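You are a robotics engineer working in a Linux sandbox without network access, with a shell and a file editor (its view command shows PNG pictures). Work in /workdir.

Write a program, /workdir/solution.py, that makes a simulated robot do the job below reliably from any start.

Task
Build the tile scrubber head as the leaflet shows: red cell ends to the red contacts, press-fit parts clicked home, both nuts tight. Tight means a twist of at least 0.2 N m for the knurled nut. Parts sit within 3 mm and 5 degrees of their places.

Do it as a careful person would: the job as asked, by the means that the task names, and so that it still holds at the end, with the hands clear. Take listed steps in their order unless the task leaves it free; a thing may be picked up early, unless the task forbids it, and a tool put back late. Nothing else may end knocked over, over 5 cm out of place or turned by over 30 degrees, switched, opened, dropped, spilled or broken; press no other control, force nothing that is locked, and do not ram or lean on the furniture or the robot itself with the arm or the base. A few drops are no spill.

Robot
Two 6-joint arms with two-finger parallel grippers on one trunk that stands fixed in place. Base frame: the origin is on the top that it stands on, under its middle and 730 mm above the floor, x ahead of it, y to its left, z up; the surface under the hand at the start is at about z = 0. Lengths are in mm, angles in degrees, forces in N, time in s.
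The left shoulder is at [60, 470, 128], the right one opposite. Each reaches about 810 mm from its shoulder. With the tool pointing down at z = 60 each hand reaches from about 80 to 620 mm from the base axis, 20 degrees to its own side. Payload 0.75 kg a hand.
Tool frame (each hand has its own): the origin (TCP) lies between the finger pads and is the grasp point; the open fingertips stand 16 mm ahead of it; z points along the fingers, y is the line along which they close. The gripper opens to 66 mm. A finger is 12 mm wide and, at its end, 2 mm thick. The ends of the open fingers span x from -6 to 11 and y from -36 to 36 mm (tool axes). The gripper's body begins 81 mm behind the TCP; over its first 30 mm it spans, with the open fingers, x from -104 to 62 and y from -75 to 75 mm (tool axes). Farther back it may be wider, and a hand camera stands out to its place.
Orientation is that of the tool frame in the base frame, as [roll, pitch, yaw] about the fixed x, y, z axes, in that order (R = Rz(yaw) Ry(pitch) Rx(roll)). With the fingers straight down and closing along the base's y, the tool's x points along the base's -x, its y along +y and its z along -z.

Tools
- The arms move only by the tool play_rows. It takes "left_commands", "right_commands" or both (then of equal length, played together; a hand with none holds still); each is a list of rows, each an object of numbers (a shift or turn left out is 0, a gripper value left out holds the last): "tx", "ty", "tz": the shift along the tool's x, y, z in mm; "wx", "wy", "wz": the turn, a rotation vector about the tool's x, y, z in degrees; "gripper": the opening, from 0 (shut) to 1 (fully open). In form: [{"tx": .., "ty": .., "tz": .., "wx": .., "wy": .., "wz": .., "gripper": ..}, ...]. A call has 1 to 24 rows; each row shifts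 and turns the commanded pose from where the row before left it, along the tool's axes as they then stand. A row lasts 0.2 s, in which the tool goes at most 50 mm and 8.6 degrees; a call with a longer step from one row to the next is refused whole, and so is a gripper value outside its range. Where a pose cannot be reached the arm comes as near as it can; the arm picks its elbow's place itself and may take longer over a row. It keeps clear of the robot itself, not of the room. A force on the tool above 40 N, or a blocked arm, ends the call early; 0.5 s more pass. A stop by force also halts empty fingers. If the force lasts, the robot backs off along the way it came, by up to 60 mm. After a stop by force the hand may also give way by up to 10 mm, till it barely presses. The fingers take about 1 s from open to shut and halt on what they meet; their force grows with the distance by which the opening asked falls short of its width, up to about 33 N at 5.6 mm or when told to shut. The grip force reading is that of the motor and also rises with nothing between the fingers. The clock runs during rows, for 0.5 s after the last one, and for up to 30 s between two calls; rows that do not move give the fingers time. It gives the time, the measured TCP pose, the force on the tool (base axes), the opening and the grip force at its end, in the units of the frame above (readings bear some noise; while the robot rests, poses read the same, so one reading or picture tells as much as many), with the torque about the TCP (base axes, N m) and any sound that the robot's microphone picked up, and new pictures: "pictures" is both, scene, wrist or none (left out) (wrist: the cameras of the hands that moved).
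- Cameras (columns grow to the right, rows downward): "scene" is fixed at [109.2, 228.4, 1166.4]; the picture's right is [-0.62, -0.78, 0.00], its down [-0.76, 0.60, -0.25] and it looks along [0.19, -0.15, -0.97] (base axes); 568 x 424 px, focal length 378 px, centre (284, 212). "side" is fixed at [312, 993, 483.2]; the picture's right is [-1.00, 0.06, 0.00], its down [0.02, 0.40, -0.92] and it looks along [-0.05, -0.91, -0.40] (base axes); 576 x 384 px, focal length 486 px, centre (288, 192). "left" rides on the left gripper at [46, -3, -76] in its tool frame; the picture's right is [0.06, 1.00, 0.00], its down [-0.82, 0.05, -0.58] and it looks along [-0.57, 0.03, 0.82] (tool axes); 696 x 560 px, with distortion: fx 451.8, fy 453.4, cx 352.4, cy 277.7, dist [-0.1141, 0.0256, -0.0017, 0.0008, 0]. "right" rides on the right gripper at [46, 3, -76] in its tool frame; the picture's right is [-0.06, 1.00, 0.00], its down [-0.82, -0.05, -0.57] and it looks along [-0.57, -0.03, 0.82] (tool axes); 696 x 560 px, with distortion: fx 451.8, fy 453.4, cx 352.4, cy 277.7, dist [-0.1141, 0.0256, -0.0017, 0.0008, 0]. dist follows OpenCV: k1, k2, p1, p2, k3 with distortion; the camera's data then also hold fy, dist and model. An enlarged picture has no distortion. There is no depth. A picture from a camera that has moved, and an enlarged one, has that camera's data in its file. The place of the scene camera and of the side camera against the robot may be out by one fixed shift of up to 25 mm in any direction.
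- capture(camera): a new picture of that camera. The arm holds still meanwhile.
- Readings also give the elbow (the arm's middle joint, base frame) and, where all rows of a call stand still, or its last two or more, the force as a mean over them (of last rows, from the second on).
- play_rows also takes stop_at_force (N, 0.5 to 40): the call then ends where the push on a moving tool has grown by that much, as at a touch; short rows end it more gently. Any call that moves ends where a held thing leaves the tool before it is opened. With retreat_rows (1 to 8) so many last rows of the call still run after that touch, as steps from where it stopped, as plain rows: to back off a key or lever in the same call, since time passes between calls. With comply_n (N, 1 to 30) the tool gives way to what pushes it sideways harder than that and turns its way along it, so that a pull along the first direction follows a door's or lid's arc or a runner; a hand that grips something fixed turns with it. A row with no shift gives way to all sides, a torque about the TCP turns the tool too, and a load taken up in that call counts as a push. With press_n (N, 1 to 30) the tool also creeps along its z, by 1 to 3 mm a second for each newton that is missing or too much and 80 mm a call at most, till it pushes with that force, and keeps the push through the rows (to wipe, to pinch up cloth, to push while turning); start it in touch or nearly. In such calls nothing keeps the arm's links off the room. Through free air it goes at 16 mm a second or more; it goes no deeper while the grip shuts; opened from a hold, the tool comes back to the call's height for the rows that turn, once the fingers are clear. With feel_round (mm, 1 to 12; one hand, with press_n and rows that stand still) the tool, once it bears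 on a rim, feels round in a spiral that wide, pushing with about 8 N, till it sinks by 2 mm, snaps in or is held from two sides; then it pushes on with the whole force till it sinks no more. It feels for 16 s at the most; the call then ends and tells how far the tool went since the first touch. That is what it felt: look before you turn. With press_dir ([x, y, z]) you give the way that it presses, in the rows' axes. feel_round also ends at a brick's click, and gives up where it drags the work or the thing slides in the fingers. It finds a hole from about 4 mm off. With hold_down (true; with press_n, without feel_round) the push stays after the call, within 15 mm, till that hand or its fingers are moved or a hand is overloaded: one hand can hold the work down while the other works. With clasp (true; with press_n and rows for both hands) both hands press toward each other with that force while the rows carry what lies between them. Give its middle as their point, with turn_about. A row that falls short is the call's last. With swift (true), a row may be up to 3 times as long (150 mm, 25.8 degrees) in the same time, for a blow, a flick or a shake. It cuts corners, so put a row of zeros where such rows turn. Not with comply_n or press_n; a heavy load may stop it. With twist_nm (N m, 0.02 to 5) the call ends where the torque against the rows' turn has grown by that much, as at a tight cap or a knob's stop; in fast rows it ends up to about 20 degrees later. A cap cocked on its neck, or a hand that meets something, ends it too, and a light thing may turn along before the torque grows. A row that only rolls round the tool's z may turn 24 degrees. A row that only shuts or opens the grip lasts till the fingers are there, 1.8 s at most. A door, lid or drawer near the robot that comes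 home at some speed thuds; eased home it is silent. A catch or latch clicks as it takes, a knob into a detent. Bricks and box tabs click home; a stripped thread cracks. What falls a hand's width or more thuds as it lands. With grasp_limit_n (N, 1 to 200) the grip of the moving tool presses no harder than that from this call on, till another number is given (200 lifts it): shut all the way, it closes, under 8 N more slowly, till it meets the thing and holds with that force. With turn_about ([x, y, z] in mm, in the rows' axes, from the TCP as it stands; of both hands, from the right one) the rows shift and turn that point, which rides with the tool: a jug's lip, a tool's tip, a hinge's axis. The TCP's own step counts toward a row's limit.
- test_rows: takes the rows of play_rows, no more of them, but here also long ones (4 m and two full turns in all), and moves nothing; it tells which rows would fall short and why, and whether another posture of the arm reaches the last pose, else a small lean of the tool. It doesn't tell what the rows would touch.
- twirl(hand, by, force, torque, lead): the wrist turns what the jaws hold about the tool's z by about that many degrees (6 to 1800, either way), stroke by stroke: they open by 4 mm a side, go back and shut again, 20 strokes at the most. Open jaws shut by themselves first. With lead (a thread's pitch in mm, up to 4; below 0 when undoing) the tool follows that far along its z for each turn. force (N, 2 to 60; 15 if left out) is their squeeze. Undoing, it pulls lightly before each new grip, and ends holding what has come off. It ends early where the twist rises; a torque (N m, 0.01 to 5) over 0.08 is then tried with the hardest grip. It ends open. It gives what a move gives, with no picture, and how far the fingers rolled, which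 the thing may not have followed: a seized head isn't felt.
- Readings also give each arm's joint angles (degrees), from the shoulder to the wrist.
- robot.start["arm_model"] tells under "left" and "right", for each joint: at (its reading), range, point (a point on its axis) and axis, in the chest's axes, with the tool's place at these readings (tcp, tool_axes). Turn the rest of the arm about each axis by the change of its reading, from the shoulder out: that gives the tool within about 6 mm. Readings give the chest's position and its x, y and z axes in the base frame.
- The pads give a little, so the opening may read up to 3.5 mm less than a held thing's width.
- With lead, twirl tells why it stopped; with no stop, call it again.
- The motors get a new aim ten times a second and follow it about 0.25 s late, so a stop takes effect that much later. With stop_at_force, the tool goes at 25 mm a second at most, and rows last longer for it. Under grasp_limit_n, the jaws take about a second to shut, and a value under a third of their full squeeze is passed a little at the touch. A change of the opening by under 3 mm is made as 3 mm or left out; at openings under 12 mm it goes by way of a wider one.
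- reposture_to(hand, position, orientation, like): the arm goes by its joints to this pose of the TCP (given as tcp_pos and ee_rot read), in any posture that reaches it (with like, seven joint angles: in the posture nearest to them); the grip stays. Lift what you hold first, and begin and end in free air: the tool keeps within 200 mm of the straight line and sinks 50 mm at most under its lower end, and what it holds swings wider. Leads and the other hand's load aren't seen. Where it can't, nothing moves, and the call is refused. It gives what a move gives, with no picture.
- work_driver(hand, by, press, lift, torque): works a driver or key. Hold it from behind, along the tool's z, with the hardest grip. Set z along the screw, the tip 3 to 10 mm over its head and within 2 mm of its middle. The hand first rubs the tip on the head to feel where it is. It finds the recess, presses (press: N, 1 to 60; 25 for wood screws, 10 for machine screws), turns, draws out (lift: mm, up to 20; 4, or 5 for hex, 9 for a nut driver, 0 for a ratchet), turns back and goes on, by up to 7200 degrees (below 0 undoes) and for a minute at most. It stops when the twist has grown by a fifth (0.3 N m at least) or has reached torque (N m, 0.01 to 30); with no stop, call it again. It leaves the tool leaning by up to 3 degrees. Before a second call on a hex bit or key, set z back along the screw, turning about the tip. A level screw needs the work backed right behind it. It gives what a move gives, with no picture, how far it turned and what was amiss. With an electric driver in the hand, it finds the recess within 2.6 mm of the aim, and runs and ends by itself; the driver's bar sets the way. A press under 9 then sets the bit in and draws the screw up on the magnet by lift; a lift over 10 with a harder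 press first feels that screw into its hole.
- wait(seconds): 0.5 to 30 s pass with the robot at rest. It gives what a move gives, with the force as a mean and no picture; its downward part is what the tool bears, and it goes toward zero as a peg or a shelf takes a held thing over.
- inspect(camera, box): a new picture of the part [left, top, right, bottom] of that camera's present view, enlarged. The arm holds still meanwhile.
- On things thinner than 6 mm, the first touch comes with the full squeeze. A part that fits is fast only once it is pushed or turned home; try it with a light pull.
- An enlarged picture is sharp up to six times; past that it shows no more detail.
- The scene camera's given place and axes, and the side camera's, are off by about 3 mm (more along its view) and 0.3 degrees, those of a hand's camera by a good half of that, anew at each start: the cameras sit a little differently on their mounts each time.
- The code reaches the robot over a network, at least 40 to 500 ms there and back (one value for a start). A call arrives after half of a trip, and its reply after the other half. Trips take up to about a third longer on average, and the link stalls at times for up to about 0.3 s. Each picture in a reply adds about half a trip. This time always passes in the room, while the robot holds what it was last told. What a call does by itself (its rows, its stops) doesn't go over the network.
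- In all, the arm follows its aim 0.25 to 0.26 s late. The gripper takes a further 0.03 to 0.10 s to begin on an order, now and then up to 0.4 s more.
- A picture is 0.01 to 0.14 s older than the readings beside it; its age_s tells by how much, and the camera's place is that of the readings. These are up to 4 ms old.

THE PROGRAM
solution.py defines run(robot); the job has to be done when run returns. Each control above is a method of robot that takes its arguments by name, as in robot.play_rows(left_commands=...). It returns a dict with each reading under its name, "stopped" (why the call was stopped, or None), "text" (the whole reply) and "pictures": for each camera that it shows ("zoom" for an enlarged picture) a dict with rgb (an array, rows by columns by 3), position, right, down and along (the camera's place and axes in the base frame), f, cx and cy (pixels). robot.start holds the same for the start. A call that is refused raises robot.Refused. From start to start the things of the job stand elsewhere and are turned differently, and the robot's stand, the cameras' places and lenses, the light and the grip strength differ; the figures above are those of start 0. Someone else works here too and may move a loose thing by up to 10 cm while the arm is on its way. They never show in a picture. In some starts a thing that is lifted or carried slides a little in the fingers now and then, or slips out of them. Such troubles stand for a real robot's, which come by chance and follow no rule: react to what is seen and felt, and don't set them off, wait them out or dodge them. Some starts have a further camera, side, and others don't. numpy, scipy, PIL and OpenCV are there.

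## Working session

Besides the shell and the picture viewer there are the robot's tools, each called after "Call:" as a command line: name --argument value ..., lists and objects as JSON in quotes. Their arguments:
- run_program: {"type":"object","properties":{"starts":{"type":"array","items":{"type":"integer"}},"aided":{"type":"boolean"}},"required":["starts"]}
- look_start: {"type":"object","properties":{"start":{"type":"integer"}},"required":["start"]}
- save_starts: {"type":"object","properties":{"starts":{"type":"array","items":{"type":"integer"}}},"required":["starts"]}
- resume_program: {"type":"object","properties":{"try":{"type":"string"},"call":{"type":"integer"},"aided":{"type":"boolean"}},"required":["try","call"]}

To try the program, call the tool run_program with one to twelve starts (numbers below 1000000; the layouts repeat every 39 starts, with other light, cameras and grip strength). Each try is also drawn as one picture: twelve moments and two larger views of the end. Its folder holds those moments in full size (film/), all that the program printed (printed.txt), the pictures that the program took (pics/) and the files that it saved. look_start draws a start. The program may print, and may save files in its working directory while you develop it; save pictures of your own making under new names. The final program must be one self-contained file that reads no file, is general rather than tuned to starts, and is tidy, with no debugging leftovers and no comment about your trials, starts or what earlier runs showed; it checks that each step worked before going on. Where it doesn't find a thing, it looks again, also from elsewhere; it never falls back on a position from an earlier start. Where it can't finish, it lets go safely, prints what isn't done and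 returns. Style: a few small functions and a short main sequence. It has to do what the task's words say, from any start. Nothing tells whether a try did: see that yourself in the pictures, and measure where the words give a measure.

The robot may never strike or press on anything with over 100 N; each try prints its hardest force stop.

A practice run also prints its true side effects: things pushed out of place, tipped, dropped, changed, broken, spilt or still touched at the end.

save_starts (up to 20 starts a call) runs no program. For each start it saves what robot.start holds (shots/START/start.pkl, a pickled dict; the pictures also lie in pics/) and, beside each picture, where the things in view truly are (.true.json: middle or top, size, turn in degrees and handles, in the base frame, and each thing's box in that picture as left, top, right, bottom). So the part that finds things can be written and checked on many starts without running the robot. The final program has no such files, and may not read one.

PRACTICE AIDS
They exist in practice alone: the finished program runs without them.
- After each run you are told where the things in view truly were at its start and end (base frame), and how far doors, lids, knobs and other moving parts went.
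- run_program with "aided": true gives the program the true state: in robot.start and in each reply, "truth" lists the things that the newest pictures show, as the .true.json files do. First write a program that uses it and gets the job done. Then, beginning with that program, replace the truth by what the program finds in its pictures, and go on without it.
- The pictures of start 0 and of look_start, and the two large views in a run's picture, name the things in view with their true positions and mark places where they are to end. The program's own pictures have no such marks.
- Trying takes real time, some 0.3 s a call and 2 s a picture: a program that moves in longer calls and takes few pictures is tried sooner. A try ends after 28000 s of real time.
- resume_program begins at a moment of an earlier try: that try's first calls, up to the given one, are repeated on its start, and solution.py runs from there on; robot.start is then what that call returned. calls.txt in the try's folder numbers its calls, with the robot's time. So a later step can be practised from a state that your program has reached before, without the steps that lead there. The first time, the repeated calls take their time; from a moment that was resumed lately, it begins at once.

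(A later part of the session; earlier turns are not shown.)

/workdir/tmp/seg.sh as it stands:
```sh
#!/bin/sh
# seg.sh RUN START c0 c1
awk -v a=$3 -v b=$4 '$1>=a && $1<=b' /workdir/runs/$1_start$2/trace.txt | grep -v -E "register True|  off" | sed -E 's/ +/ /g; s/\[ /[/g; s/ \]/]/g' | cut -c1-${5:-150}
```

```bash
cd /workdir && cat dev/fake.py | head -60; grep -h -A8 "PART 10" runs/014_start*/trace.txt | grep -E "grip|place" | cut -c1-120; grep -h "place" runs/014_start*/trace.txt | grep -c STAGE;  for s in 8 10 11 12 14 16 17 18 19; do awk -v s=$s '/ PART /{p=$5} /place STAGE/{printf "%s:%s(%s) ",s,p,$6}' runs/014_start$s/trace.txt; done
```

```text
exec(open('/workdir/dev/lib.py').read());exec(open('/workdir/src/z_main.py').read())
class Fake:
    def __init__(s,start):
        s.start=start;s.T={h:rpose(start,h) for h in SIDE};s.w={h:66. for h in SIDE};s.t=0;s.n=0;s.catch=10;s.snap=0;s.worst=99;s.turned=0
    def reply(s):
        r=dict(stopped=None,text='twist',heard='snap' if s.snap else None,pictures={h:None for h in SIDE},time=s.t);s.n+=1;s.t+=.8
        for h in SIDE:
            r[h+'_tcp_pos']=s.T[h][:3,3];r[h+'_ee_rot']=Rotation.from_matrix(s.T[h][:3,:3]).as_euler('xyz',degrees=True);r[h+'_gripper_width']=s.w[h]
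            r[h+'_contact_force']=r[h+'_mean force']=r[h+'_moment']=[0,0,0]
        return r
    def play_rows(s,**k):
        for h in SIDE:
            assert len(k.get(h+'_commands',[]))<=24
            for r in k.get(h+'_commands',[]):
                t=np.array([r.get(a,0) for a in ('tx','ty','tz')]);w=np.array([r.get(a,0) for a in ('wx','wy','wz')])
                assert norm(t)<=50 and norm(w)<=(8.6 if norm(t) or norm(w[:2]) else 24)
                s.T[h]=s.T[h]@frame(t,turn(w));s.t+=.2
                if 'twist_nm' in k:
                    s.turned+=w[2]
                    if s.turned>2500: return dict(s.reply(),stopped='the torque grew')
                if 'gripper' in r: s.w[h]=66*r['gripper'] or s.catch
                q=inverse(h,s.T[h]);e=forward(h,q)
                if norm(gap(e[0],s.T[h]))>.01 or (q<LOWEST-8).any() or (q>HIGHEST+6).any(): print('   RANGE',h,q)
                if e[1][2][1]-B.origin[1]<-560 if B.origin is not None else 0: print('   ELBOW',e[1][2])
        return s.reply()
    def reposture_to(s,hand,position,orientation,like): s.T[hand]=frame(position,Rotation.from_euler('xyz',orientation,degrees=True).as_matrix());return s.reply()
    def twirl(s,**k): return s.reply()
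LAGS=LAGS*0;SPRING=SPRING*1e3
KINDS={k.name:k for g in KIN for k in g}
def survey(b):
    b.use(None)
    d=pickle.load(open(f'/workdir/tmp/survey{S}.pkl','rb'));b.origin=d[-1];b.leaflet=LEAFLET,d.pop(0)
    for a in b.arms: a.origin=b.origin
    if not b.seats: b.loose=[Part(KINDS[n],p) for n,p in d[:-1]];b.seats=leaflet_steps([-1,-1])
class V:
    screens=[]
    def commonest_tone(s,p): return 0
Bench.survey=survey;Bench.hand_view=lambda b,a:(a.picture(),V())[1];Bench.register=lambda b,a,v,w=None:True
Bench.sight=lambda b,a,p,thorough:(a.picture(),True)[1];Bench.spot_parts=lambda *a:None;Bench.find=lambda *a:None;Bench.watch=lambda *a:None
def check_hold(arm,view,doubt,screens=()): return Fit(arm.tool()@arm.hold,1)
def check_way_round(arm,view): pass
def seen_at(b,a,seat,heights):
    a.picture();return Part(seat.kind,shifted(seat.pose,-min(THREAD,b.robot.turned/360)*UP*(seat.kind is NUT)))
_ins=insert
def insert(b,*a): b.robot.turned=0;return _ins(b,*a)
_ph=press_home
def press_home(b,a,seat,*x): a.sounds+='snap'*seat.clicks;return _ph(b,a,seat,*x)
_ap=approach
def approach(b,p,r):
    a,t,w=_ap(b,p,r);b.robot.catch=w-1
    h=inv(p.pose)@t
    print('  pick %s tilt %.0f at %s: %s w%.0f tooltilt %.0f inhand %.0f q'%(p.kind.name,tilt_of(p.pose),p.middle.round(),a.hand,w,180-tilt_of(t),180-tilt_of(h)),a.solve(t).round(),'cost %.1f'%r.pick(p.pose)[0]);return a,t,w
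_pl=Route.place
def place(r,a):
    p,f=_pl(r,a);t=p@inv(a.hold);print('     ->','seat' if f else 'stage tilt %.0f'%tilt_of(p),'tooltilt %.0f'%(180-tilt_of(t)),a.solve(t).round(),'t=%.0f cpu %.0f'%(a.robot.t,time.process_time()-T0));return p,f
Route.place=place
for S in map(int,sys.argv[1:]):
    print('START',S);T0=time.process_time()
    L=pickle.load(open(f'/workdir/runs/010_start{S}/log.pkl','rb'));R=Fake(L['start']);B=Bench(R)
    B.survey()
 302  866.1  grip left w6 tooltilt 30 q [ 35.  15. 115.   3.  78.   7.]
 336  931.3  grip right w26 tooltilt 0 q [ 56.  11. 115.  -4.  53.  -8.]
 286  768.2  grip left w6 tooltilt 8 q [ 19.  -6. 136.   1.  56.  28.]
 291  777.0  place SEAT tooltilt 7 q [  58.   46.   44.   -9.   86. -124.]
 303  849.0  grip left w6 tooltilt 30 q [ 58.  19. 108. -14.  80. -22.]
 287  769.4  grip left w6 tooltilt 8 q [ 30.   9. 117.  -1.  61.  24.]
 292  778.2  place STAGE tilt 0 tooltilt 6 q [ 71.  22. 101.   0.  62.  34.]
 313  838.8  grip left w6 tooltilt 4 q [ 73.  20. 101.  -3.  63.  38.]
 319  849.5  place SEAT tooltilt 15 q [  61.   43.   51.  -18.   79. -122.]
 198  507.8  grip left w6 tooltilt 15 q [ 13.   7. 120.   3.  69.  18.]
 319  928.3  grip left w6 tooltilt 8 q [ 28.   3. 125.   6.  60.  36.]
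 331  961.7  place STAGE tilt 0 tooltilt 6 q [ 73.  27.  93.  -1.  68. -16.]
 355 1022.7  grip left w6 tooltilt 8 q [ 28.   3. 125.   6.  60.  36.]
 360 1033.4  place SEAT tooltilt 8 q [  56.   46.   44.   -6.   88. -124.]
 223  593.1  grip left w6 tooltilt 8 q [ 27.  -4. 134.   0.  58. -15.]
 228  602.0  place SEAT tooltilt 8 q [  56.   46.   43.   -4.   88. -122.]
 227  670.6  grip left w6 tooltilt 15 q [ 56.   9. 118. -10.  66. -26.]
 232  680.7  place SEAT tooltilt 15 q [  59.   41.   54.  -14.   78. -117.]
 222  662.2  grip left w6 tooltilt 8 q [ 33.  -1. 131.   4.  59.  -6.]
33
10:fuse(90) 10:motor(0) 10:idler(0) 11:motor(0) 11:motor(90) 11:knurled(90) 11:knurled(0) 12:fuse(90) 12:motor(90) 12:motor(90) 12:pinion(0) 14:fuse(90) 14:motor(0) 14:sole(0) 14:knurled(90) 14:knurled(0) 14:knurled(0) 14:knurled(0) 16:fuse(90) 17:fuse(90) 17:motor(90) 17:sole(0) 17:sole(0) 17:knurled(90) 17:knurled(0) 17:knurled(90) 17:knurled(0) 17:knurled(0) 18:fuse(90) 18:motor(90) 19:fuse(90) 19:fuse(0) 19:motor(0) 
```

```bash
cd /workdir && cat tmp/j.py; python3 tmp/j.py 014:12 left 193 200 | cut -c1-200; python3 tmp/j.py 014:7 left 26 33 | cut -c1-200; tail -qn1 runs/014_start*/trace.txt | cut -c1-220
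```

```text
import sys
__name__='x'
exec(open('/workdir/dev/ev.py').read())
R=Run(sys.argv[1]);hand=sys.argv[2]
for c in range(int(sys.argv[3]),int(sys.argv[4])+1):
    name,kw,rep=R.calls[c-1][:3]
    rows=kw.get(hand+'_commands') or []
    q=np.array(rep[hand+'_joint angles']) if hand+'_joint angles' in rep else None
    print(c,name,len(rows),'t',rep['time'],'q',q,'pos',rep[hand+'_tcp_pos'],'F',rep[hand+'_contact_force'],'w',rep[hand+'_gripper_width'],(rep['stopped'] or '')[:30], '|', [l for l in rep['text'].split('\n') if 'reach' in l or 'short' in l or 'slow' in l][:2])
193 play_rows 1 t 538.6 q [18.4 26.9  0.  90.1 -1.9 46.8  0.8] pos [547.2, 313.2, 40.2] F [-3.9, 1.0, 3.8] w 14.9  | []
194 play_rows 6 t 540.5 q [18.4 25.7  0.  88.9 -1.9 49.9  0.4] pos [545.4, 313.9, 55.1] F [0.3, 0.5, -8.8] w 14.9  | []
195 play_rows 17 t 545.1 q [ 50.3  46.    0.   44.2  11.   74.8 -43.4] pos [420.4, -22.6, 103.9] F [-3.8, 5.1, 3.3] w 14.9  | []
196 play_rows 7 t 548.5 q [ 50.2  46.5   0.   45.4  11.1  73.9 -43.3] pos [420.6, -20.4, 91.5] F [-16.2, 18.4, -2.2] w 14.9  | []
197 play_rows 7 t 551.7 q [ 50.2  46.    0.   46.5  11.1  73.  -42.8] pos [420.6, -19.6, 90.8] F [-17.7, 21.1, -3.6] w 15.1  | []
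198 play_rows 14 t 556.3 q [ 51.6  54.5   0.   29.    6.7  86.8 -39.7] pos [420.8, -23.4, 92.4] F [-18.0, 24.0, -5.7] w 15.1  | []
199 play_rows 7 t 559.5 q [ 52.1  55.    0.   28.    5.7  87.  -38.9] pos [420.9, -25.0, 92.3] F [0.3, 1.6, 2.7] w 15.1  | []
200 play_rows 6 t 562.6 q [ 52.1  55.6   0.   27.9   5.7  86.9 -38.9] pos [420.8, -25.1, 86.6] F [5.6, -6.3, 10.1] w 15.1  | []
26 play_rows 6 t 82.2 q [  48.4   56.4    0.    33.2  -14.7   75.9 -127.5] pos [516.9, 29.6, 59.4] F [3.5, -5.3, 5.3] w 42.1  | []
27 play_rows 1 t 84.8 q [  48.4   56.5    0.    33.8  -14.7   75.4 -127.5] pos [517.0, 29.7, 55.6] F [7.6, -8.6, 5.2] w 29.9  | []
28 play_rows 2 t 87.0 q [  48.5   57.6    0.    33.8  -14.5   74.4 -126.8] pos [516.0, 26.4, 44.4] F [-8.3, 10.0, 2.2] w 29.9  | []
29 play_rows 6 t 89.6 q [  48.4   58.2    0.    33.2  -14.6   74.7 -127. ] pos [517.3, 27.9, 40.0] F [2.5, -4.6, 4.5] w 29.9  | []
30 play_rows 6 t 92.1 q [  48.4   58.2    0.    33.7  -14.3   74.3 -127.1] pos [516.1, 27.4, 37.7] F [11.3, -13.4, 2.8] w 29.9  | []
31 play_rows 6 t 94.9 q [  48.4   57.4    0.    35.1  -14.4   73.6 -126.9] pos [515.4, 28.3, 38.9] F [5.9, -5.6, 2.8] w 29.9  | []
32 play_rows 1 t 96.8 q [  48.4   57.3    0.    34.7  -14.4   74.1 -127. ] pos [515.6, 28.6, 40.9] F [-18.0, 19.8, -0.7] w 19.0  | []
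33 play_rows 6 t 99.4 q [  48.4   56.1    0.    34.   -14.4   74.5 -127. ] pos [517.5, 26.8, 59.3] F [24.6, -27.4, 1.5] w 19.0  | []
 423 1178.2 END cpu 193 wall 6401 [[[-0.25, -2.49, -0.58, -0.28, -0.33, -0.11], [-0.05, -0.68, 0.25, 0.23, -0.03, 0.06]], [[-0.17, -2.53, -0.71, -0.09, -0.13, -0.2], [0.17, -0.3, -0.06, 0.19, 0.18, 0.06]]]
 558 1595.2 END cpu 268 wall 9547 [[[-0.14, -2.13, -0.79, -0.23, -0.16, -0.26], [0.17, -0.5, 0.11, 0.16, 0.23, 0.13]], [[-0.14, -2.31, -0.63, -0.14, -0.15, -0.28], [0.24, -0.48, -0.02, 0.14, -0.05, 0.23]]]
 535 1553.8 END cpu 208 wall 8679 [[[-0.23, -2.43, -0.57, -0.14, -0.34, -0.23], [0.18, -0.28, 0.18, 0.1, 0.01, -0.01]], [[-0.22, -2.51, -0.54, -0.05, -0.15, -0.22], [0.1, -0.92, 0.05, 0.24, 0.08, 0.04]]]
 530 1415.2 END cpu 272 wall 7624 [[[-0.11, -2.51, -0.91, -0.12, 0.23, -0.23], [0.17, -0.22, -0.12, 0.11, 0.28, 0.21]], [[-0.15, -2.38, -0.81, -0.2, -0.03, -0.38], [0.01, -0.02, 0.09, 0.18, 0.23, 0.17]]]
  68    5.5 END cpu 11 wall 203 [[[-0.2, -2.5, -0.75, -0.2, -0.27, -0.22], [0.2, -0.25, 0.05, 0.2, 0.27, 0.22]], [[-0.2, -2.5, -0.75, -0.2, -0.27, -0.22], [0.2, -0.25, 0.05, 0.2, 0.27, 0.22]]]
 381  986.2 END cpu 145 wall 5875 [[[-0.12, -2.08, -0.65, -0.08, -0.06, -0.15], [0.32, -0.43, 0.08, 0.2, 0.13, 0.07]], [[-0.02, -2.48, -0.63, -0.16, -0.47, -0.0], [0.24, -0.69, 0.26, 0.07, 0.25, 0.25]]]
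 534 1635.9 END cpu 223 wall 10203 [[[-0.18, -2.56, -0.45, -0.17, -0.41, -0.11], [0.27, -0.63, 0.07, 0.13, -0.06, 0.1]], [[-0.11, -2.17, -0.6, -0.16, -0.17, -0.24], [0.11, -0.26, 0.06, 0.21, 0.21, 0.08]]]
 308  823.6 END cpu 124 wall 4821 [[[-0.09, -2.38, -0.83, -0.07, 0.04, -0.14], [0.17, -0.38, -0.03, 0.1, 0.39, 0.06]], [[-0.13, -2.63, -0.9, -0.15, -0.2, -0.16], [0.18, 0.05, 0.03, 0.16, 0.28, 0.15]]]
 472 1502.9 END cpu 192 wall 9190 [[[-0.15, -2.09, -0.65, -0.19, -0.19, -0.1], [0.1, -0.36, -0.02, 0.09, 0.23, 0.2]], [[-0.15, -2.35, -0.61, -0.18, -0.21, -0.16], [0.22, -0.56, 0.14, 0.13, 0.12, 0.2]]]
 123  435.4 END cpu 144 wall 2352 [[[-0.07, -1.96, -0.75, -0.19, -0.27, -0.28], [0.47, -0.49, 0.08, 0.41, 0.44, 0.4]], [[-0.15, -2.89, -0.93, -0.12, -0.16, -0.07], [0.29, -0.11, 0.14, 0.2, 0.27, 0.15]]]
 317  959.8 END cpu 160 wall 5684 [[[-0.11, -2.25, -0.82, -0.19, -0.2, -0.11], [0.13, -0.17, -0.01, 0.09, 0.23, 0.2]], [[-0.06, -2.7, -0.78, -0.16, -0.09, -0.12], [0.33, -0.24, -0.02, 0.12, 0.52, 0.25]]]
```

```bash
cd /workdir && echo 11; tmp/seg.sh 014 11 108 140 140; echo 12; tmp/seg.sh 014 12 84 112 140; echo 14; tmp/seg.sh 014 14 136 150 140
```

```text
11
 110 300.4 sight motor True T m1.51 s0.69 tilt 0 [-209.1 -64.9 5.3] moved [2.9 -4.9 -0.2] turned 0 arm [0.4 -0.5 3.1 -0.3 -0. -0.]
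 110 300.4 grip left w28 tooltilt 7 q [76. 51. 46. 2. 88. 43.]
 111 303.6 sight motor True m1.29 s0.61 tilt 0 [-208.9 -63.8 5.5] moved [0.1 1.2 0.1] turned 0 arm [-0.1 0.1 0.3 0. 0.1 -0.]
 112 304.8 fingers 38 -> 37.9 tip [-209. -63.3 24.2]
 114 308.1 stroke from [0.8 -0.2 1.8] to [0.4 -0.4 2.] [-0. -0. 0.1]
 115 309.9 stroke from [0.4 -0.4 2.] to [-0.6 -0.3 1.4] [0. -0. 0.1]
 116 311.0 fingers 0 -> 26.6 tip [-210.3 -63.3 6.2]
 117 312.8 hold s0.46 e30 slid [0.7 0. 1.3 -0.1 1.6 -0.] at [-210. -63.4 2.6] ax [1.2 -0.8] F [0.6 -0.6 -8.5] w26.6
 117 312.8 flipped e15 
 117 312.8 place SEAT tooltilt 6 q [54. 48. 47. -8. 82. -127.]
 118 315.3 STOPPED stopped in row 7 (left hand): the held thing left the tool; the commanded pose is now the 
 118 315.3 HEARD thud
 118 315.3 SETBACK in line_up the part slipped out of the fingers
 119 318.8 let go 8 w7.9
 132 329.8 survey origin [393.3 4.1 17.] missing [] inside [] scene moved [-0.5 -0.8 0. -0. -0. -0.2]
 132 329.8 PART 2 motor cpu 88
 134 357.1 sight motor False T m1.14 s0.41 tilt 90 [-247.8 27.6 -3.] moved [0. 0. 0.] turned 0 arm [0. 0. 0. 0. 0. 0.]
 134 357.1 SETBACK in approach the part is not where it was seen
 135 365.6 let go 74 w65.8
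12
 85 260.1 let go 40 w40.5
 88 271.3 sight motor True T m1.03 s0.67 tilt 90 [-211.9 -58.9 -3.1] moved [0.1 1.1 -0.1] turned 0 arm [-0.3 0. -0.4 0. 0.2 0.]
 88 271.3 grip right w28 tooltilt 60 q [99. 28. 116. -61. 72. 142.]
 89 273.9 sight motor True m1.51 s0.64 tilt 90 [-209.4 -59.8 -3.] moved [2.4 -0.9 0.1] turned -0 arm [-0. -0. -0. -0. 0. -0.]
 90 275.3 fingers 38 -> 38.6 tip [-211.6 -59.6 14.9]
 92 278.0 fingers 0 -> 26.5 tip [-210.4 -60. -5.4]
 93 279.9 hold s0.78 e53 slid [-0.3 -0.1 1.6 -0.1 1.2 -0.1] at [-186.1 -60.3 14.1] ax [-57.3 -0.4] F [-1.1 0.5 -10.4] w26.5
 93 279.9 flipped e21 
 93 279.9 place SEAT tooltilt 29 q [57. 32. 80. -23. 49. -123.]
 94 284.6 STOPPED stopped in row 15 (right hand): the held thing left the tool; the commanded pose is now th
 94 284.6 SETBACK in line_up the part slipped out of the fingers
 95 288.1 let go 8 w8.1
 106 297.2 survey origin [393.2 -49.9 17.] missing [] inside [] scene moved [-0. -0.6 0. -0. -0. -0.2]
 106 297.2 PART 2 motor cpu 78
 108 323.9 sight motor True T m1.56 s0.65 tilt 90 [-190.1 -39.4 -2.9] moved [0.5 -1.4 0.1] turned -0 arm [0.1 -0.2 -0.4 -0.1 -0. -0.]
 108 323.9 grip right w28 tooltilt 60 q [95. 28. 116. -67. 66. 140.]
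 109 327.1 sight motor True m1.53 s0.65 tilt 90 [-190.2 -39.6 -3.] moved [-0.1 -0.2 -0.1] turned 0 arm [-0.1 -0.1 -0.3 -0. 0. -0.]
 110 328.4 fingers 38 -> 38.1 tip [-191.1 -39.8 11.7]
 112 331.9 stroke from [-0.2 1.3 1.5] to [-0.8 -0.3 0.6] [0. 0.2 -0.3]
14
 136 387.3 stroke from [0.3 1.8 -1.4] to [-1.3 1.9 -2.3] [0.4 -0.1 -0.4]
 137 389.1 stroke from [-1.3 1.9 -2.3] to [-0. 0.4 0.5] [0.2 -0. -0.]
 138 390.2 fingers 0 -> 26.6 tip [77.7 407.9 13.6]
 139 392.0 hold s0.76 e57 slid [-0.9 0.4 0.6 -0.1 -0.1 -0.1] at [87.1 382.3 35.1] ax [-20.5 53.5] F [-0.7 -2. -10.5] w26.6
 139 392.0 flipped e25 
 139 392.0 place SEAT tooltilt 30 q [61. 34. 77. -33. 50. -124.]
 141 399.4 hold s0.70 e49 slid [0.8 0.1 0.5 -0.1 1.6 -0.1] at [31.4 15.7 37.3] ax [-2.2 1.6] F [-6.5 14.1 -1.1] w26.6
 142 401.9 stroke from [4.1 -1.7 5.] to [-0.7 -0.1 -1.3] [-0.7 -0.3 -0.2]
 142 401.9 hold s0.73 e50 slid [-0.1 0.1 -0.1 -0.3 -0.3 -0.1] at [26.4 17. 31.2] ax [-0.1 1.4] F [-2.9 4. 1.3] w26.6
 142 401.9 lined up h 4.0
 143 404.6 dip 12.0 push 2 went [-1.1 1. -7.3]
 143 404.6 hold s0.73 e53 slid [-0. 0. -0.1 -0.1 -0.2 -0.1] at [25.3 18.3 24.3] ax [0.4 0.9] F [2.1 -3.1 8.8] w26.6
 144 408.8 wiggle
 144 408.8 hold s0.71 e49 slid [0.2 0.1 0.5 -0.1 0.6 -0.1] at [26. 17.9 23.7] ax [-0.8 0.5] F [-6.1 13.9 3.1] w26.6
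 145 411.1 hold s0.68 e40 slid [0.2 0. -1.7 -0.2 -0.9 -0.1] at [28.6 17.3 23.3] ax [0.4 1.] F [-6.1 12.1 8.3] w26.6
 146 415.4 wiggle
 146 415.4 hold s0.60 e61 slid [-5.9 -0.3 -5.4 0.2 -15.3 0.5] at [21.7 19.2 24.2] ax [13.8 -3.4] F [-3.1 10.8 10.9] w26.6
 146 415.4 SETBACK in measure the part has swung in the fingers
 147 419.0 let go None w26.6
 147 419.0 PART 2 motor cpu 146
 147 419.0 place STAGE tilt 0 tooltilt 45 q [86. 43. 73. -29. 103. -35.]
 148 424.7 hold s0.54 e42 slid [-0.1 -0.1 0.5 0.1 0.1 0.1] at [-216.8 90.4 -6.] ax [0.5 -0.4] F [1.2 -1.9 3.] w26.6
 150 429.7 let go 41 w40.5
```

```bash
cd /workdir && grep -H "sight .* False" runs/01[34]_start*/trace.txt | sed -E 's/runs.//; s/.trace.txt//; s/ +/ /g' | cut -c1-110; echo; grep -h "sight .* True" runs/014_start*/trace.txt | grep -E "s0.(4|5[0-2])" | sed -E 's/ +/ /g' | cut -c1-150; grep -H "register False" runs/014_start{8,10,11,12,16,17,18,19}/trace.txt | awk '{print $1,$2}' | tr '\n' ' ' | sed 's/runs.014_//g; s/.trace.txt//g'
```

```text
013_start0: 30 96.5 sight drive gear False m-0.24 s0.07 tilt 0 [ 63.7 175. 25. ] moved [0. 0. 0.] turned 0 arm
014_start10: 29 102.3 sight fuse False m-0.51 s0.08 tilt 90 [-34.7 156.4 7. ] moved [0. 0. 0.] turned 0 arm [0
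014_start11: 134 357.1 sight motor False T m1.14 s0.41 tilt 90 [-247.8 27.6 -3. ] moved [0. 0. 0.] turned 0 ar
014_start14: 67 217.4 sight fuse False m-0.75 s0.06 tilt 90 [133.8 18.1 6.9] moved [0. 0. 0.] turned 0 arm [0.
014_start14: 296 791.5 sight sole plate False T m0.59 s0.34 tilt 0 [-212. 90. -5.5] moved [0. 0. 0.] turned 0 
014_start17: 252 750.8 sight pinion False m-0.87 s0.06 tilt 0 [160. 371.9 8. ] moved [0. 0. 0.] turned 0 arm [
014_start7: 106 354.1 sight fuse False m-0.35 s0.16 tilt 0 [102.6 93.6 13. ] moved [0. 0. 0.] turned 0 arm [0.
014_start8: 30 79.6 sight fuse False m-0.47 s0.08 tilt 0 [130.1 70.6 13.1] moved [0. 0. 0.] turned 0 arm [0. 0

 95 306.0 sight motor True m1.23 s0.52 tilt 90 [107.7 363.3 13.9] moved [-1.4 1.9 0.1] turned 0 arm [-0.7 1.1 -0.5 0.3 0.2 0.1]
 220 641.1 sight idler gear True m1.43 s0.52 tilt 0 [ 59.1 402.9 7.6] moved [ 0.3 -0.2 0.1] turned -0 arm [-0.1 0.2 -1. 0.1 0.1 -0. ]
 147 405.0 sight motor True T m1.17 s0.42 tilt 90 [-249.3 24.4 -3.1] moved [-1.5 -3.2 -0.1] turned 0 arm [-0.3 0.7 0.2 0.2 0.1 -0. ]
 148 410.3 sight motor True m1.32 s0.48 tilt 90 [-249.6 25. -3.1] moved [-0.3 0.5 -0. ] turned 0 arm [-0.3 0.9 0.1 0.2 0.1 -0. ]
 355 982.6 sight knurled nut True T m1.86 s0.52 tilt 180 [-194.4 -181.5 -10. ] moved [ 4.4 -3.5 -0.1] turned -0 arm [ 0.4 -0.2 0.9 -0.1 -0.2 0. ]
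 465 1317.8 sight brush ring True m1.02 s0.46 tilt 0 [ 80.9 -213.9 14.7] moved [-0.1 -0. -0. ] turned 0 arm [-0.4 0.4 -2.2 0.1 0.2 0. ]
 512 1456.3 sight brush ring True m0.92 s0.50 tilt 0 [ 107.9 -411. 14.8] moved [ 0.2 -0.3 -0.1] turned -0 arm [-0.9 -0.5 -2.7 -0.2 0.4 0. ]
 62 194.3 sight motor True T m1.01 s0.48 tilt 90 [129.7 428. 14. ] moved [ 1. -3.2 -0. ] turned 0 arm [ 0.3 -0. 0.4 -0. -0.1 -0. ]
 77 244.5 sight motor True m0.91 s0.46 tilt 90 [-199.7 -53.8 -3. ] moved [-1.5 -0.6 0. ] turned -0 arm [-0.2 -0.1 0.1 -0. 0.1 0. ]
 187 529.1 sight pinion True m1.45 s0.52 tilt 0 [153.8 358.9 8. ] moved [0.1 0.1 0. ] turned 0 arm [-0.1 0.1 0.2 0. 0. -0. ]
 458 1347.0 sight brush ring True m0.78 s0.50 tilt 0 [ 102.3 -383.2 14.7] moved [ 0.8 -0.2 0.1] turned -0 arm [-0.6 -0.2 -2.2 -0.1 0.3 0. ]
 493 1434.8 sight brush ring True m0.77 s0.51 tilt 0 [ 101.2 -382.6 14.7] moved [ 1. -0.1 0.1] turned -0 arm [-0.3 -0.3 -1.9 -0.1 0.2 0. ]
 83 259.8 sight fuse True m1.18 s0.52 tilt 90 [113.7 70.6 7.1] moved [-0.1 1.7 0.1] turned 0 arm [-0.9 1.1 -4.1 0.3 0.2 -0. ]
 163 466.8 sight motor True T m1.12 s0.47 tilt 90 [162.2 326.8 13.9] moved [ 3. -0.7 -0.1] turned -0 arm [ 0.5 -0.1 1.6 -0.1 -0.3 -0. ]
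 164 473.1 sight motor True m1.15 s0.52 tilt 90 [162.5 326.5 13.9] moved [ 0.3 -0.3 0. ] turned 0 arm [ 0.6 -0. 0.7 -0. -0.2 -0. ]
 177 515.6 sight motor True m1.22 s0.50 tilt 90 [-213.2 55.2 -2.8] moved [-2.4 2.3 0.3] turned -0 arm [-0.1 0.6 -1.6 0.2 0.1 0. ]
 282 832.1 sight drive gear True m1.24 s0.51 tilt 0 [ 63.7 175. 25. ] moved [ 0.9 -0.6 -0. ] turned 0 arm [ 0.4 -0.3 0.8 -0.1 -0.1 -0. ]
 78 210.7 sight motor True T m1.21 s0.52 tilt 90 [164.5 348.4 14.1] moved [ 5.5 -3.6 0.1] turned -0 arm [-0.2 0.1 -0.8 0. 0.1 -0. ]
 82 265.8 sight motor True T m1.26 s0.50 tilt 90 [ 64.6 318.2 13.9] moved [-2.3 0.8 -0.1] turned 0 arm [-0.4 -0.4 -0.2 -0.2 0.1 -0. ]
 98 310.1 sight motor True m1.22 s0.51 tilt 0 [-210.2 -67.1 5.5] moved [-1. 0.3 0.2] turned 0 arm [-0.4 -1.3 1.7 -0.4 0.1 0.1]
 396 1265.1 sight brush ring True m1.00 s0.47 tilt 0 [ 80.5 -214.3 14.6] moved [-0.4 -0.9 -0. ] turned -0 arm [-0.3 0.2 -1.5 0. 0.1 0. ]
 120 410.2 sight fuse True T m1.24 s0.50 tilt 90 [107.8 25.1 9.9] moved [2.5 2.2 0. ] turned -0 arm [ 0.2 -0.2 0.1 -0.1 -0.1 -0. ]
 121 419.5 sight fuse True T m1.40 s0.51 tilt 90 [106.2 23.6 10. ] moved [-1.6 -1.5 0.1] turned 0 arm [-0.2 -0.9 -2.4 -0.3 0.1 -0. ]
start8: 238 start10: 320 start10: 335 start10: 345 start11: 301 start11: 490 start11: 554 start11: 555 start11: 556 start12: 319 start12: 519 start12: 520 start12: 521 start12: 529 start12: 530 start12: 531 start12: 532 start12: 533 start16: 212 start17: 368 start17: 480 start18: 238 start19: 239 start19: 467 start19: 468 start19: 469 start19: 470 
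```

```bash
cd /workdir; wc -l src/*.py; cat src/i_work.py
```

```text
   121 src/a_geom.py
   140 src/b_shape.py
   221 src/c_view.py
   167 src/d_parts.py
   185 src/e_find.py
   324 src/f_arm.py
   131 src/g_plan.py
   317 src/h_bench.py
   336 src/i_work.py
    56 src/z_main.py
  1998 total
# ---------------------------------------------------------------- taking a part

def turned_spread(rotation, shift, angle):
    """Covariance for standard deviations that are given along turned axes."""
    axes = np.kron(np.eye(2), rotation[:3, :3])
    return axes @ variance(shift, angle) @ axes.T


def standing_off(arm, tool, ground):
    """A pose from which the hand's camera overlooks the place of a grip."""
    tools = np.array([shifted(tool, up * UP - back * tool[:3, 2]) for up, back in ((25, 45), (50, 15), (10, 45), (42, 0), (30, 0))])
    costs = posture_costs(arm, tools).clip(0, 50) + np.arange(len(tools)) + 60 * (headroom(ground.roomy, tools, BODY_POINTS) < 6)
    return tools[costs.argmin()]


def approach(bench, part, route):
    """Brings a hand over a loose part and measures it; gives the arm, the grip's pose and its width."""
    cost, arm, tool, width = route.pick(part.pose)
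    for loyalty in (3, 100):
        planned = np.isfinite(cost)
        if planned:
            bench.use(arm)
            ground = bench.grounds()[arm]
            arm.travel(ground.roomy, arm.solve(standing_off(arm, tool, ground)), OPEN)
        else:
            arm = bench.overlook(part.middle, 190)
        if not bench.sight(arm, part, thorough=True):
            bench.phantoms.append(part)
            bench.loose.remove(part)
            raise Setback("the part is not where it was seen")
        cost, arm, tool, width = route.pick(part.pose, (arm, tool), loyalty)
        if planned and arm is bench.busy and np.isfinite(cost):
            return arm, tool, width
    raise Setback("no hand can take the part where it lies")


def lift(arm):
    """Lifts the part in the hand, and leaves it be if it does not come."""
    low = arm.tool()
    try:
        arm.let_go(None, 24)
    finally:
        if arm.load and (arm.tool() - low)[2, 3] < 7:
            arm.let_go(arm.width + 7, 25)
            raise Setback("the part is stuck")


def pick(bench, part, route):
    """Takes a loose part; gives the arm that holds it."""
    arm, tool, width = approach(bench, part, route)
    before = part.pose
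    rise = np.clip(apply(before, part.kind.corners)[:, 2].max() + 3 - apply(tool, (PAD, 0, TIP))[2], 9, 24)
    arm.travel(bench.grounds()[arm].roomy, arm.solve(shifted(tool, rise * UP)), min(width + 22, OPEN))
    if not bench.sight(arm, part, thorough=False):
        raise Setback("the part has moved")
    tool = matched(part.kind, part.pose, before) @ inv(before) @ tool
    arm.set_fingers(width + 10)
    arm.settle(shifted(tool, rise * UP), (3.5, 3, 20))
    arm.follow(arm.line(tool, 8))
    arm.settle(tool, (2.2, 2.2, 1.7))
    arm.set_fingers(0)
    if not width - 4.5 < arm.width < width + 7:
        raise Setback("the fingers missed the part")
    hold = inv(arm.tool()) @ part.pose
    arm.load, arm.source, arm.hold = part, arm.tool(), shifted(hold, (0, (inv(tool) @ part.pose)[1, 3] - hold[1, 3], 0))
    bench.loose.remove(part)
    lift(arm)
    check_way_round(arm, bench.hand_view(arm))
    return arm


def clearer(fit, other):
    """Whether a fit is clearly more like the picture than another."""
    return fit.evidence > 1.2 * max(other.evidence, 0) + 4


def check_hold(arm, view, doubt, screens=()):
    """Measures how the part sits in the fingers; doubt is about how far (mm) it may have slid. It swings most readily about the pinch."""
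    kind, tool = arm.load.kind, arm.tool()
    view.screens = arm.fingers() + list(screens)
    pose, pinch = tool @ arm.hold, tool @ frame((PAD, 0, TIP - 6))
    swung = np.array([pinch @ frame(rotation=ry(angle)) @ inv(pinch) @ pose for angle in sorted(range(-48, 49, 6), key=abs)])
    swing = gap(pose, swung[1]) / 2
    spread = turned_spread(tool, (1, 0.4, 1), (1, 1.5, 1.5)) + np.outer(swing, swing)
    fit = polish(view, kind, pose, np.linalg.inv(spread * doubt ** 2))
    if fit.score < 0.5 or kind.radius < 40:
        wider = search(view, kind, view.likeness(kind.colours), swung, 8.0, np.linalg.inv(turned_spread(tool, (3, 1, 3), (2, 6, 4))), 5)
        fit = wider if clearer(wider, fit) else fit
    if fit.score > 0.3:
        arm.hold = inv(tool) @ matched(kind, fit.pose, pose)
    return fit


def check_way_round(arm, view):
    """Measures the hold on a part just taken, and turns it end for end if that is clearly more like the picture."""
    kind, fit = arm.load.kind, check_hold(arm, view, 1.5)
    if len(kind.rests) > 1:
        other = polish(view, kind, kind.flipped(arm.tool() @ arm.hold, arm.width), firmness(1, 2))
        if clearer(other, fit):
            arm.hold = inv(arm.tool()) @ other.pose


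def set_down(bench, arm, placing):
    """Lays the part in the hand down at this pose."""
    part = arm.load
    arm.travel(bench.grounds()[arm].roomy, arm.solve(shifted(placing, 12 * UP) @ inv(arm.hold)))
    check_hold(arm, bench.hand_view(arm), 0.7)
    arm.follow(arm.line(shifted(placing, -2 * UP) @ inv(arm.hold), 3), push=3, free=False)
    part.pose = placing
    bench.loose.append(part)
    arm.let_go(arm.width + 14, 20)


def put_back(bench, arm):
    """Lays the part in the hand down where it was taken, however it has slid since."""
    placing, corners = arm.source @ arm.hold, arm.load.kind.corners
    overhang = apply(arm.load.pose, corners)[:, 2].min() - apply(placing, corners)[:, 2].min()
    set_down(bench, arm, shifted(placing, max(overhang, 0) * UP))


def free_spot(bench):
    """A place on the table, before the board, with the most room round it."""
    spots = np.array(box([-212], range(-120, 121, 30), [TABLE]))
    crowd = [sum(norm(part.middle - spot) < part.kind.radius + 90 for part in bench.loose) + abs(abs(spot[1]) - 60) / 1e3 for spot in spots]
    return spots[np.argmin(crowd)]


# ---------------------------------------------------------------- seating a part

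def measure(bench, arm, placing):
    """How far the part in the hand is from a placing in the assembly, from fresh pictures. The plate blinds the hand's camera."""
    view, kind = bench.hand_view(arm), arm.load.kind
    if kind is not PLATE:
        bench.register(arm, view)
    check_hold(arm, view, 0.7, [(bench.assembly(), np.eye(4), -0.3)])
    if kind is PLATE:
        bench.watch(arm)
    pose = arm.tool() @ arm.hold
    if norm(gap(pose, matched(kind, placing, pose))[3:]) > 11:
        raise Setback("the part has swung in the fingers")
    return apply(pose - placing, kind.middle)


def line_up(bench, arm, seat, mouth):
    """Holds the part so that a dip of the arm brings it into the mouth of its seat; gives its height over the mouth."""
    kind, foot = seat.kind, frame(seat.kind.middle * (seat.kind is CELL))
    arm.travel(bench.grounds()[arm].roomy, arm.raised(arm.solve(mouth @ inv(arm.hold)), 12))
    for attempt in range(8):
        height = measure(bench, arm, mouth)[2]
        landing = arm.tool(arm.raised(arm.joints, -height)) @ arm.hold
        miss = gap(landing @ foot, matched(kind, mouth, landing) @ foot)
        askew = math.radians(0.45 * kind.radius * abs(miss[5]) + min(0.4 * kind.radius, 14) * norm(miss[3:5]))
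        if norm(miss[:2]) + askew < seat.play + 0.15 * attempt and -1.5 < height < 14:
            return height
        hover = arm.tool(arm.raised(arm.solve(mouth @ inv(arm.hold)), 5))
        arm.stroke(hover, (arm.hold @ foot)[:3, 3], min(1.3, 40 / kind.radius), look=True)
    raise Setback("the part does not come to rest over its seat")


def wiggle(arm, placing, radius, push):
    """Leads the part round a small circle about a nearby placing while the arm pushes down."""
    goal = placing @ inv(arm.hold)
    circuit = [shifted(goal, radius * np.array([math.cos(angle), math.sin(angle), 0])) for angle in np.arange(9) * math.pi / 3]
    arm.follow(arm.solve(np.array([*circuit, goal])), push=push, free=False, look=True)


def entered(arm, seat, miss):
    """Whether a part that is this far from the mouth of its seat has found its way in. A press fit stops soon after."""
    if seat.clicks:
        return arm.clicked or miss[2] < -1.5 or norm(miss[:2]) < seat.play
    return miss[2] < -3 and (norm(miss[:2]) < 1.3 or miss[2] < 0.5 - min(seat.depth, 8))


def enter(bench, arm, seat, placing):
    """Brings the part in the hand into the mouth of its seat; gives its height over the seat."""
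    mouth, way = shifted(placing, seat.depth * UP), min(seat.depth, 8)
    for radius in (1.2, 1.8, 2.4):
        arm.dip(line_up(bench, arm, seat, mouth) + way, 2)
        miss = measure(bench, arm, mouth)
        if not entered(arm, seat, miss):
            wiggle(arm, shifted(mouth, -way * UP), radius, 2)
            miss = measure(bench, arm, mouth)
        if entered(arm, seat, miss):
            return miss[2] + seat.depth
        arm.let_go(None, 12)
    raise Setback("the part does not go into its seat")


def press_home(bench, arm, seat, placing, height):
    """Slides the part down its seat and, if it is a press fit, pushes till it clicks."""
    enough = 6 if seat.clicks else seat.slack - 1
    for _ in range(math.ceil(height / 10) + 1):
        if height > enough and not arm.clicked:
            goal = shifted(placing, max(height - 12, -1) * UP)
            arm.follow(arm.line(goal @ inv(arm.hold), 4), push=4, free=False, look=True)
            last, height = height, measure(bench, arm, placing)[2]
            if height > max(last - 2, enough) and not seat.clicks:
                wiggle(arm, goal, 1.2, 6)
                height = measure(bench, arm, placing)[2]
    for push in ((9, 15, 21, 27, 40) if seat.tries < 3 else (9, 18, 48)) * seat.clicks:
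        if not arm.clicked:
            arm.dip(1, push)
            height = measure(bench, arm, placing)[2]
    if not arm.clicked and (seat.clicks or height > seat.slack):
        raise Setback("the part does not go home")


def seen_at(bench, arm, seat, heights):
    """The part that the hand's picture shows at about one of these heights over its seat; None if it shows what the part would hide."""
    view, kind, rest, place = bench.hand_view(arm), seat.kind, bench.assembly(seat.part), np.eye(4)
    poses, shown = [shifted(seat.pose, height * UP) for height in heights], []
    view.screens += [(kind.rough, pose, 2.0) for pose in (poses[0], poses[-1])]
    bench.register(arm, view, seat.part)
    view.screens = [*arm.fingers(), (rest, place, -0.3)]
    across, stiffness = unit(np.cross(UP, seat.pose[:3, 3] - view.pose[:3, 3])), firmness((0.6, 0.6, 1.5), (2, 2, 1))
    reaches = np.maximum(view.scale_at(seat.pose[:3, 3]) * np.array([1.5, 1]), 2.5)
    starts = [shifted(pose, aside * across) for pose in poses for aside in (-1.4, 0, 1.4)]
    fits = sorted((refine(view, kind.rough, start, start, stiffness, reaches) for start in starts), key=lambda fit: -fit.evidence)
    fit = max((polish(view, kind, fit.pose, stiffness) for fit in fits[:3]), key=lambda fit: fit.evidence)
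    for screens in ([], [(kind.rough, fit.pose, 0)]):
        view.screens = arm.fingers() + screens
        shown.append(max(refine(view, rest, place, place, firmness(0.3, 0.1), (2,)).evidence, 0))
    return Part(kind, matched(kind, fit.pose, seat.pose)) if fit.score > 0.35 and fit.evidence > shown[0] - shown[1] else None


def confirm(bench, arm, seat):
    """Looks whether a part sits home in the seat; one that is stuck on the way counts as loose."""
    part = seen_at(bench, arm, seat, np.arange(-THREAD * (seat.kind is NUT), seat.depth + 2, 2))
    if part:
        miss = gap(seat.pose, part.pose)
        bench.loose = [other for other in bench.loose if norm(other.middle - part.middle) > 12]
        if miss[2] < seat.slack and norm(miss[3:]) < 4.5:
            seat.part = part if seat.kind is NUT else Part(seat.kind, seat.pose)
        else:
            bench.loose.append(part)


def insert(bench, arm, seat, placing):
    """Brings the part in the hand to its seat, lets go and checks that it stays there. What has clicked is never pulled at."""
    part, arm.sounds = arm.load, ""
    seat.tries += 1
    try:
        press_home(bench, arm, seat, placing, enter(bench, arm, seat, placing))
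    except Setback:
        if not arm.clicked:
            raise
    if arm.clicked:
        part.pose, seat.part = seat.pose, part
    else:
        part.pose = arm.tool() @ arm.hold
        bench.loose.append(part)
    arm.let_go(arm.width + 7, 25)
    if not seat.part:
        confirm(bench, arm, seat)
    if not seat.part:
        raise Setback("the part did not stay in its seat")


def bring(bench, seat):
    """Takes a part of the seat's kind, sets it down and takes it anew till it is held the right way, and seats it."""
    arm = bench.busy if bench.busy and bench.busy.load else None
    if not arm:
        bench.find(seat.kind)
    part = arm.load if arm else min((part for part in bench.loose if part.kind is seat.kind), key=lambda part: norm(part.middle - seat.pose[:3, 3]))
    route = Route(seat, bench.grounds(part), free_spot(bench))
    for _ in range(5):
        arm = arm if arm and arm.load else pick(bench, part, route)
        placing, final = route.place(arm)
        if final:
            return insert(bench, arm, seat, placing)
        set_down(bench, arm, placing)
    raise Setback("the part could not be turned the right way up")


# ---------------------------------------------------------------- screwing a nut down

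# A way of turning: its degrees in all and in each row, where along the pads the nut is held, the squeeze, and the twist that ends it.
Turning = collections.namedtuple("Turning", "stroke pace pivot squeeze twist")
QUICK, SLOW, PROOF = Turning(300, 24, 0, 12, 0.15), Turning(126, 6, PAD, FULL_GRIP, 0.25), Turning(42, 2, PAD, FULL_GRIP, 0.3)


def nut_height(seat):
    """How high the nut was over the plate when last seen."""
    return (seat.part.pose - seat.pose)[2, 3] + THREAD


def sight_nut(bench, arm, seat):
    """Measures the nut anew. It can go missing only till it has caught the thread."""
    part = seen_at(bench, arm, seat, np.arange(-1, nut_height(seat) + 2.5, 1.5) - THREAD)
    if part:
        seat.part.pose = frame(part.pose[:3, 3])
    elif nut_height(seat) > THREAD - 2.5:
        seat.part = None
        raise Setback("the nut is not on its stud")


def astride(arm, seat, turning):
    """The most upright pose, short of a stretched arm, from which the fingers round the nut begin this way of turning."""
    tip, tilts = apply(seat.part.pose, (6.3 - 0.4 * nut_height(seat)) * UP), range(40)
    leaning = lambda tilt: frame(tip, heading_to(arm, tip) @ ry(180 - tilt)) @ frame(-TIP * UP)
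    tilt = np.interp(35, arm.solve(np.array([*map(leaning, tilts)]))[:, 2], tilts)
    return leaning(tilt) @ frame(rotation=rz(-turning.stroke / 2)) @ frame((-turning.pivot, 0, 0))


def tighten(bench, arm, seat, turning):
    """Turns the nut, quickly at first and slowly near the plate, till the twist ends a stroke and also the next, with a fresh grip."""
    trim = np.zeros(3)
    for _ in range(24):
        start = astride(arm, seat, turning)
        arm.settle(start, (1.8, 1.8, 3))
        arm.roll(arm.solve(shifted(start, trim)), 0, *turning[:3], grasp_limit_n=turning.squeeze, twist_nm=turning.twist)
        if arm.width < 22:
            raise Setback("the fingers slipped off the nut")
        if arm.reply["stopped"] and turning is PROOF:
            return
        turning = PROOF if arm.reply["stopped"] else QUICK if nut_height(seat) > 2 else SLOW
        joints = arm.solve(shifted(astride(arm, seat, turning), trim))
        arm.roll(joints, 35, arm.side * (joints - arm.aim)[5], 24, look=True)
        sight_nut(bench, arm, seat)
        trim = np.clip(trim + 0.4 * np.clip((astride(arm, seat, turning) - arm.tool())[:3, 3], -4, 4), -6, 6)
    raise Setback("the nut does not get tight")


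def screw_down(bench, seat):
    """Screws the nut tight and looks whether it is down on the plate."""
    turning = QUICK if nut_height(seat) > 1.2 else SLOW
    arm = max(bench.arms, key=lambda arm: tilt_of(astride(arm, seat, turning)) + 2 * (arm is bench.busy))
    bench.use(arm)
    arm.travel(bench.grounds()[arm].roomy, arm.raised(arm.solve(astride(arm, seat, turning)), 15), 35)
    sight_nut(bench, arm, seat)
    tighten(bench, arm, seat, turning)
    arm.let_go(35, 25)
    sight_nut(bench, arm, seat)
    if nut_height(seat) > 1.5:
        raise Setback("the nut is stuck above the plate")
    seat.part.pose = shifted(seat.pose, -THREAD * UP)
```

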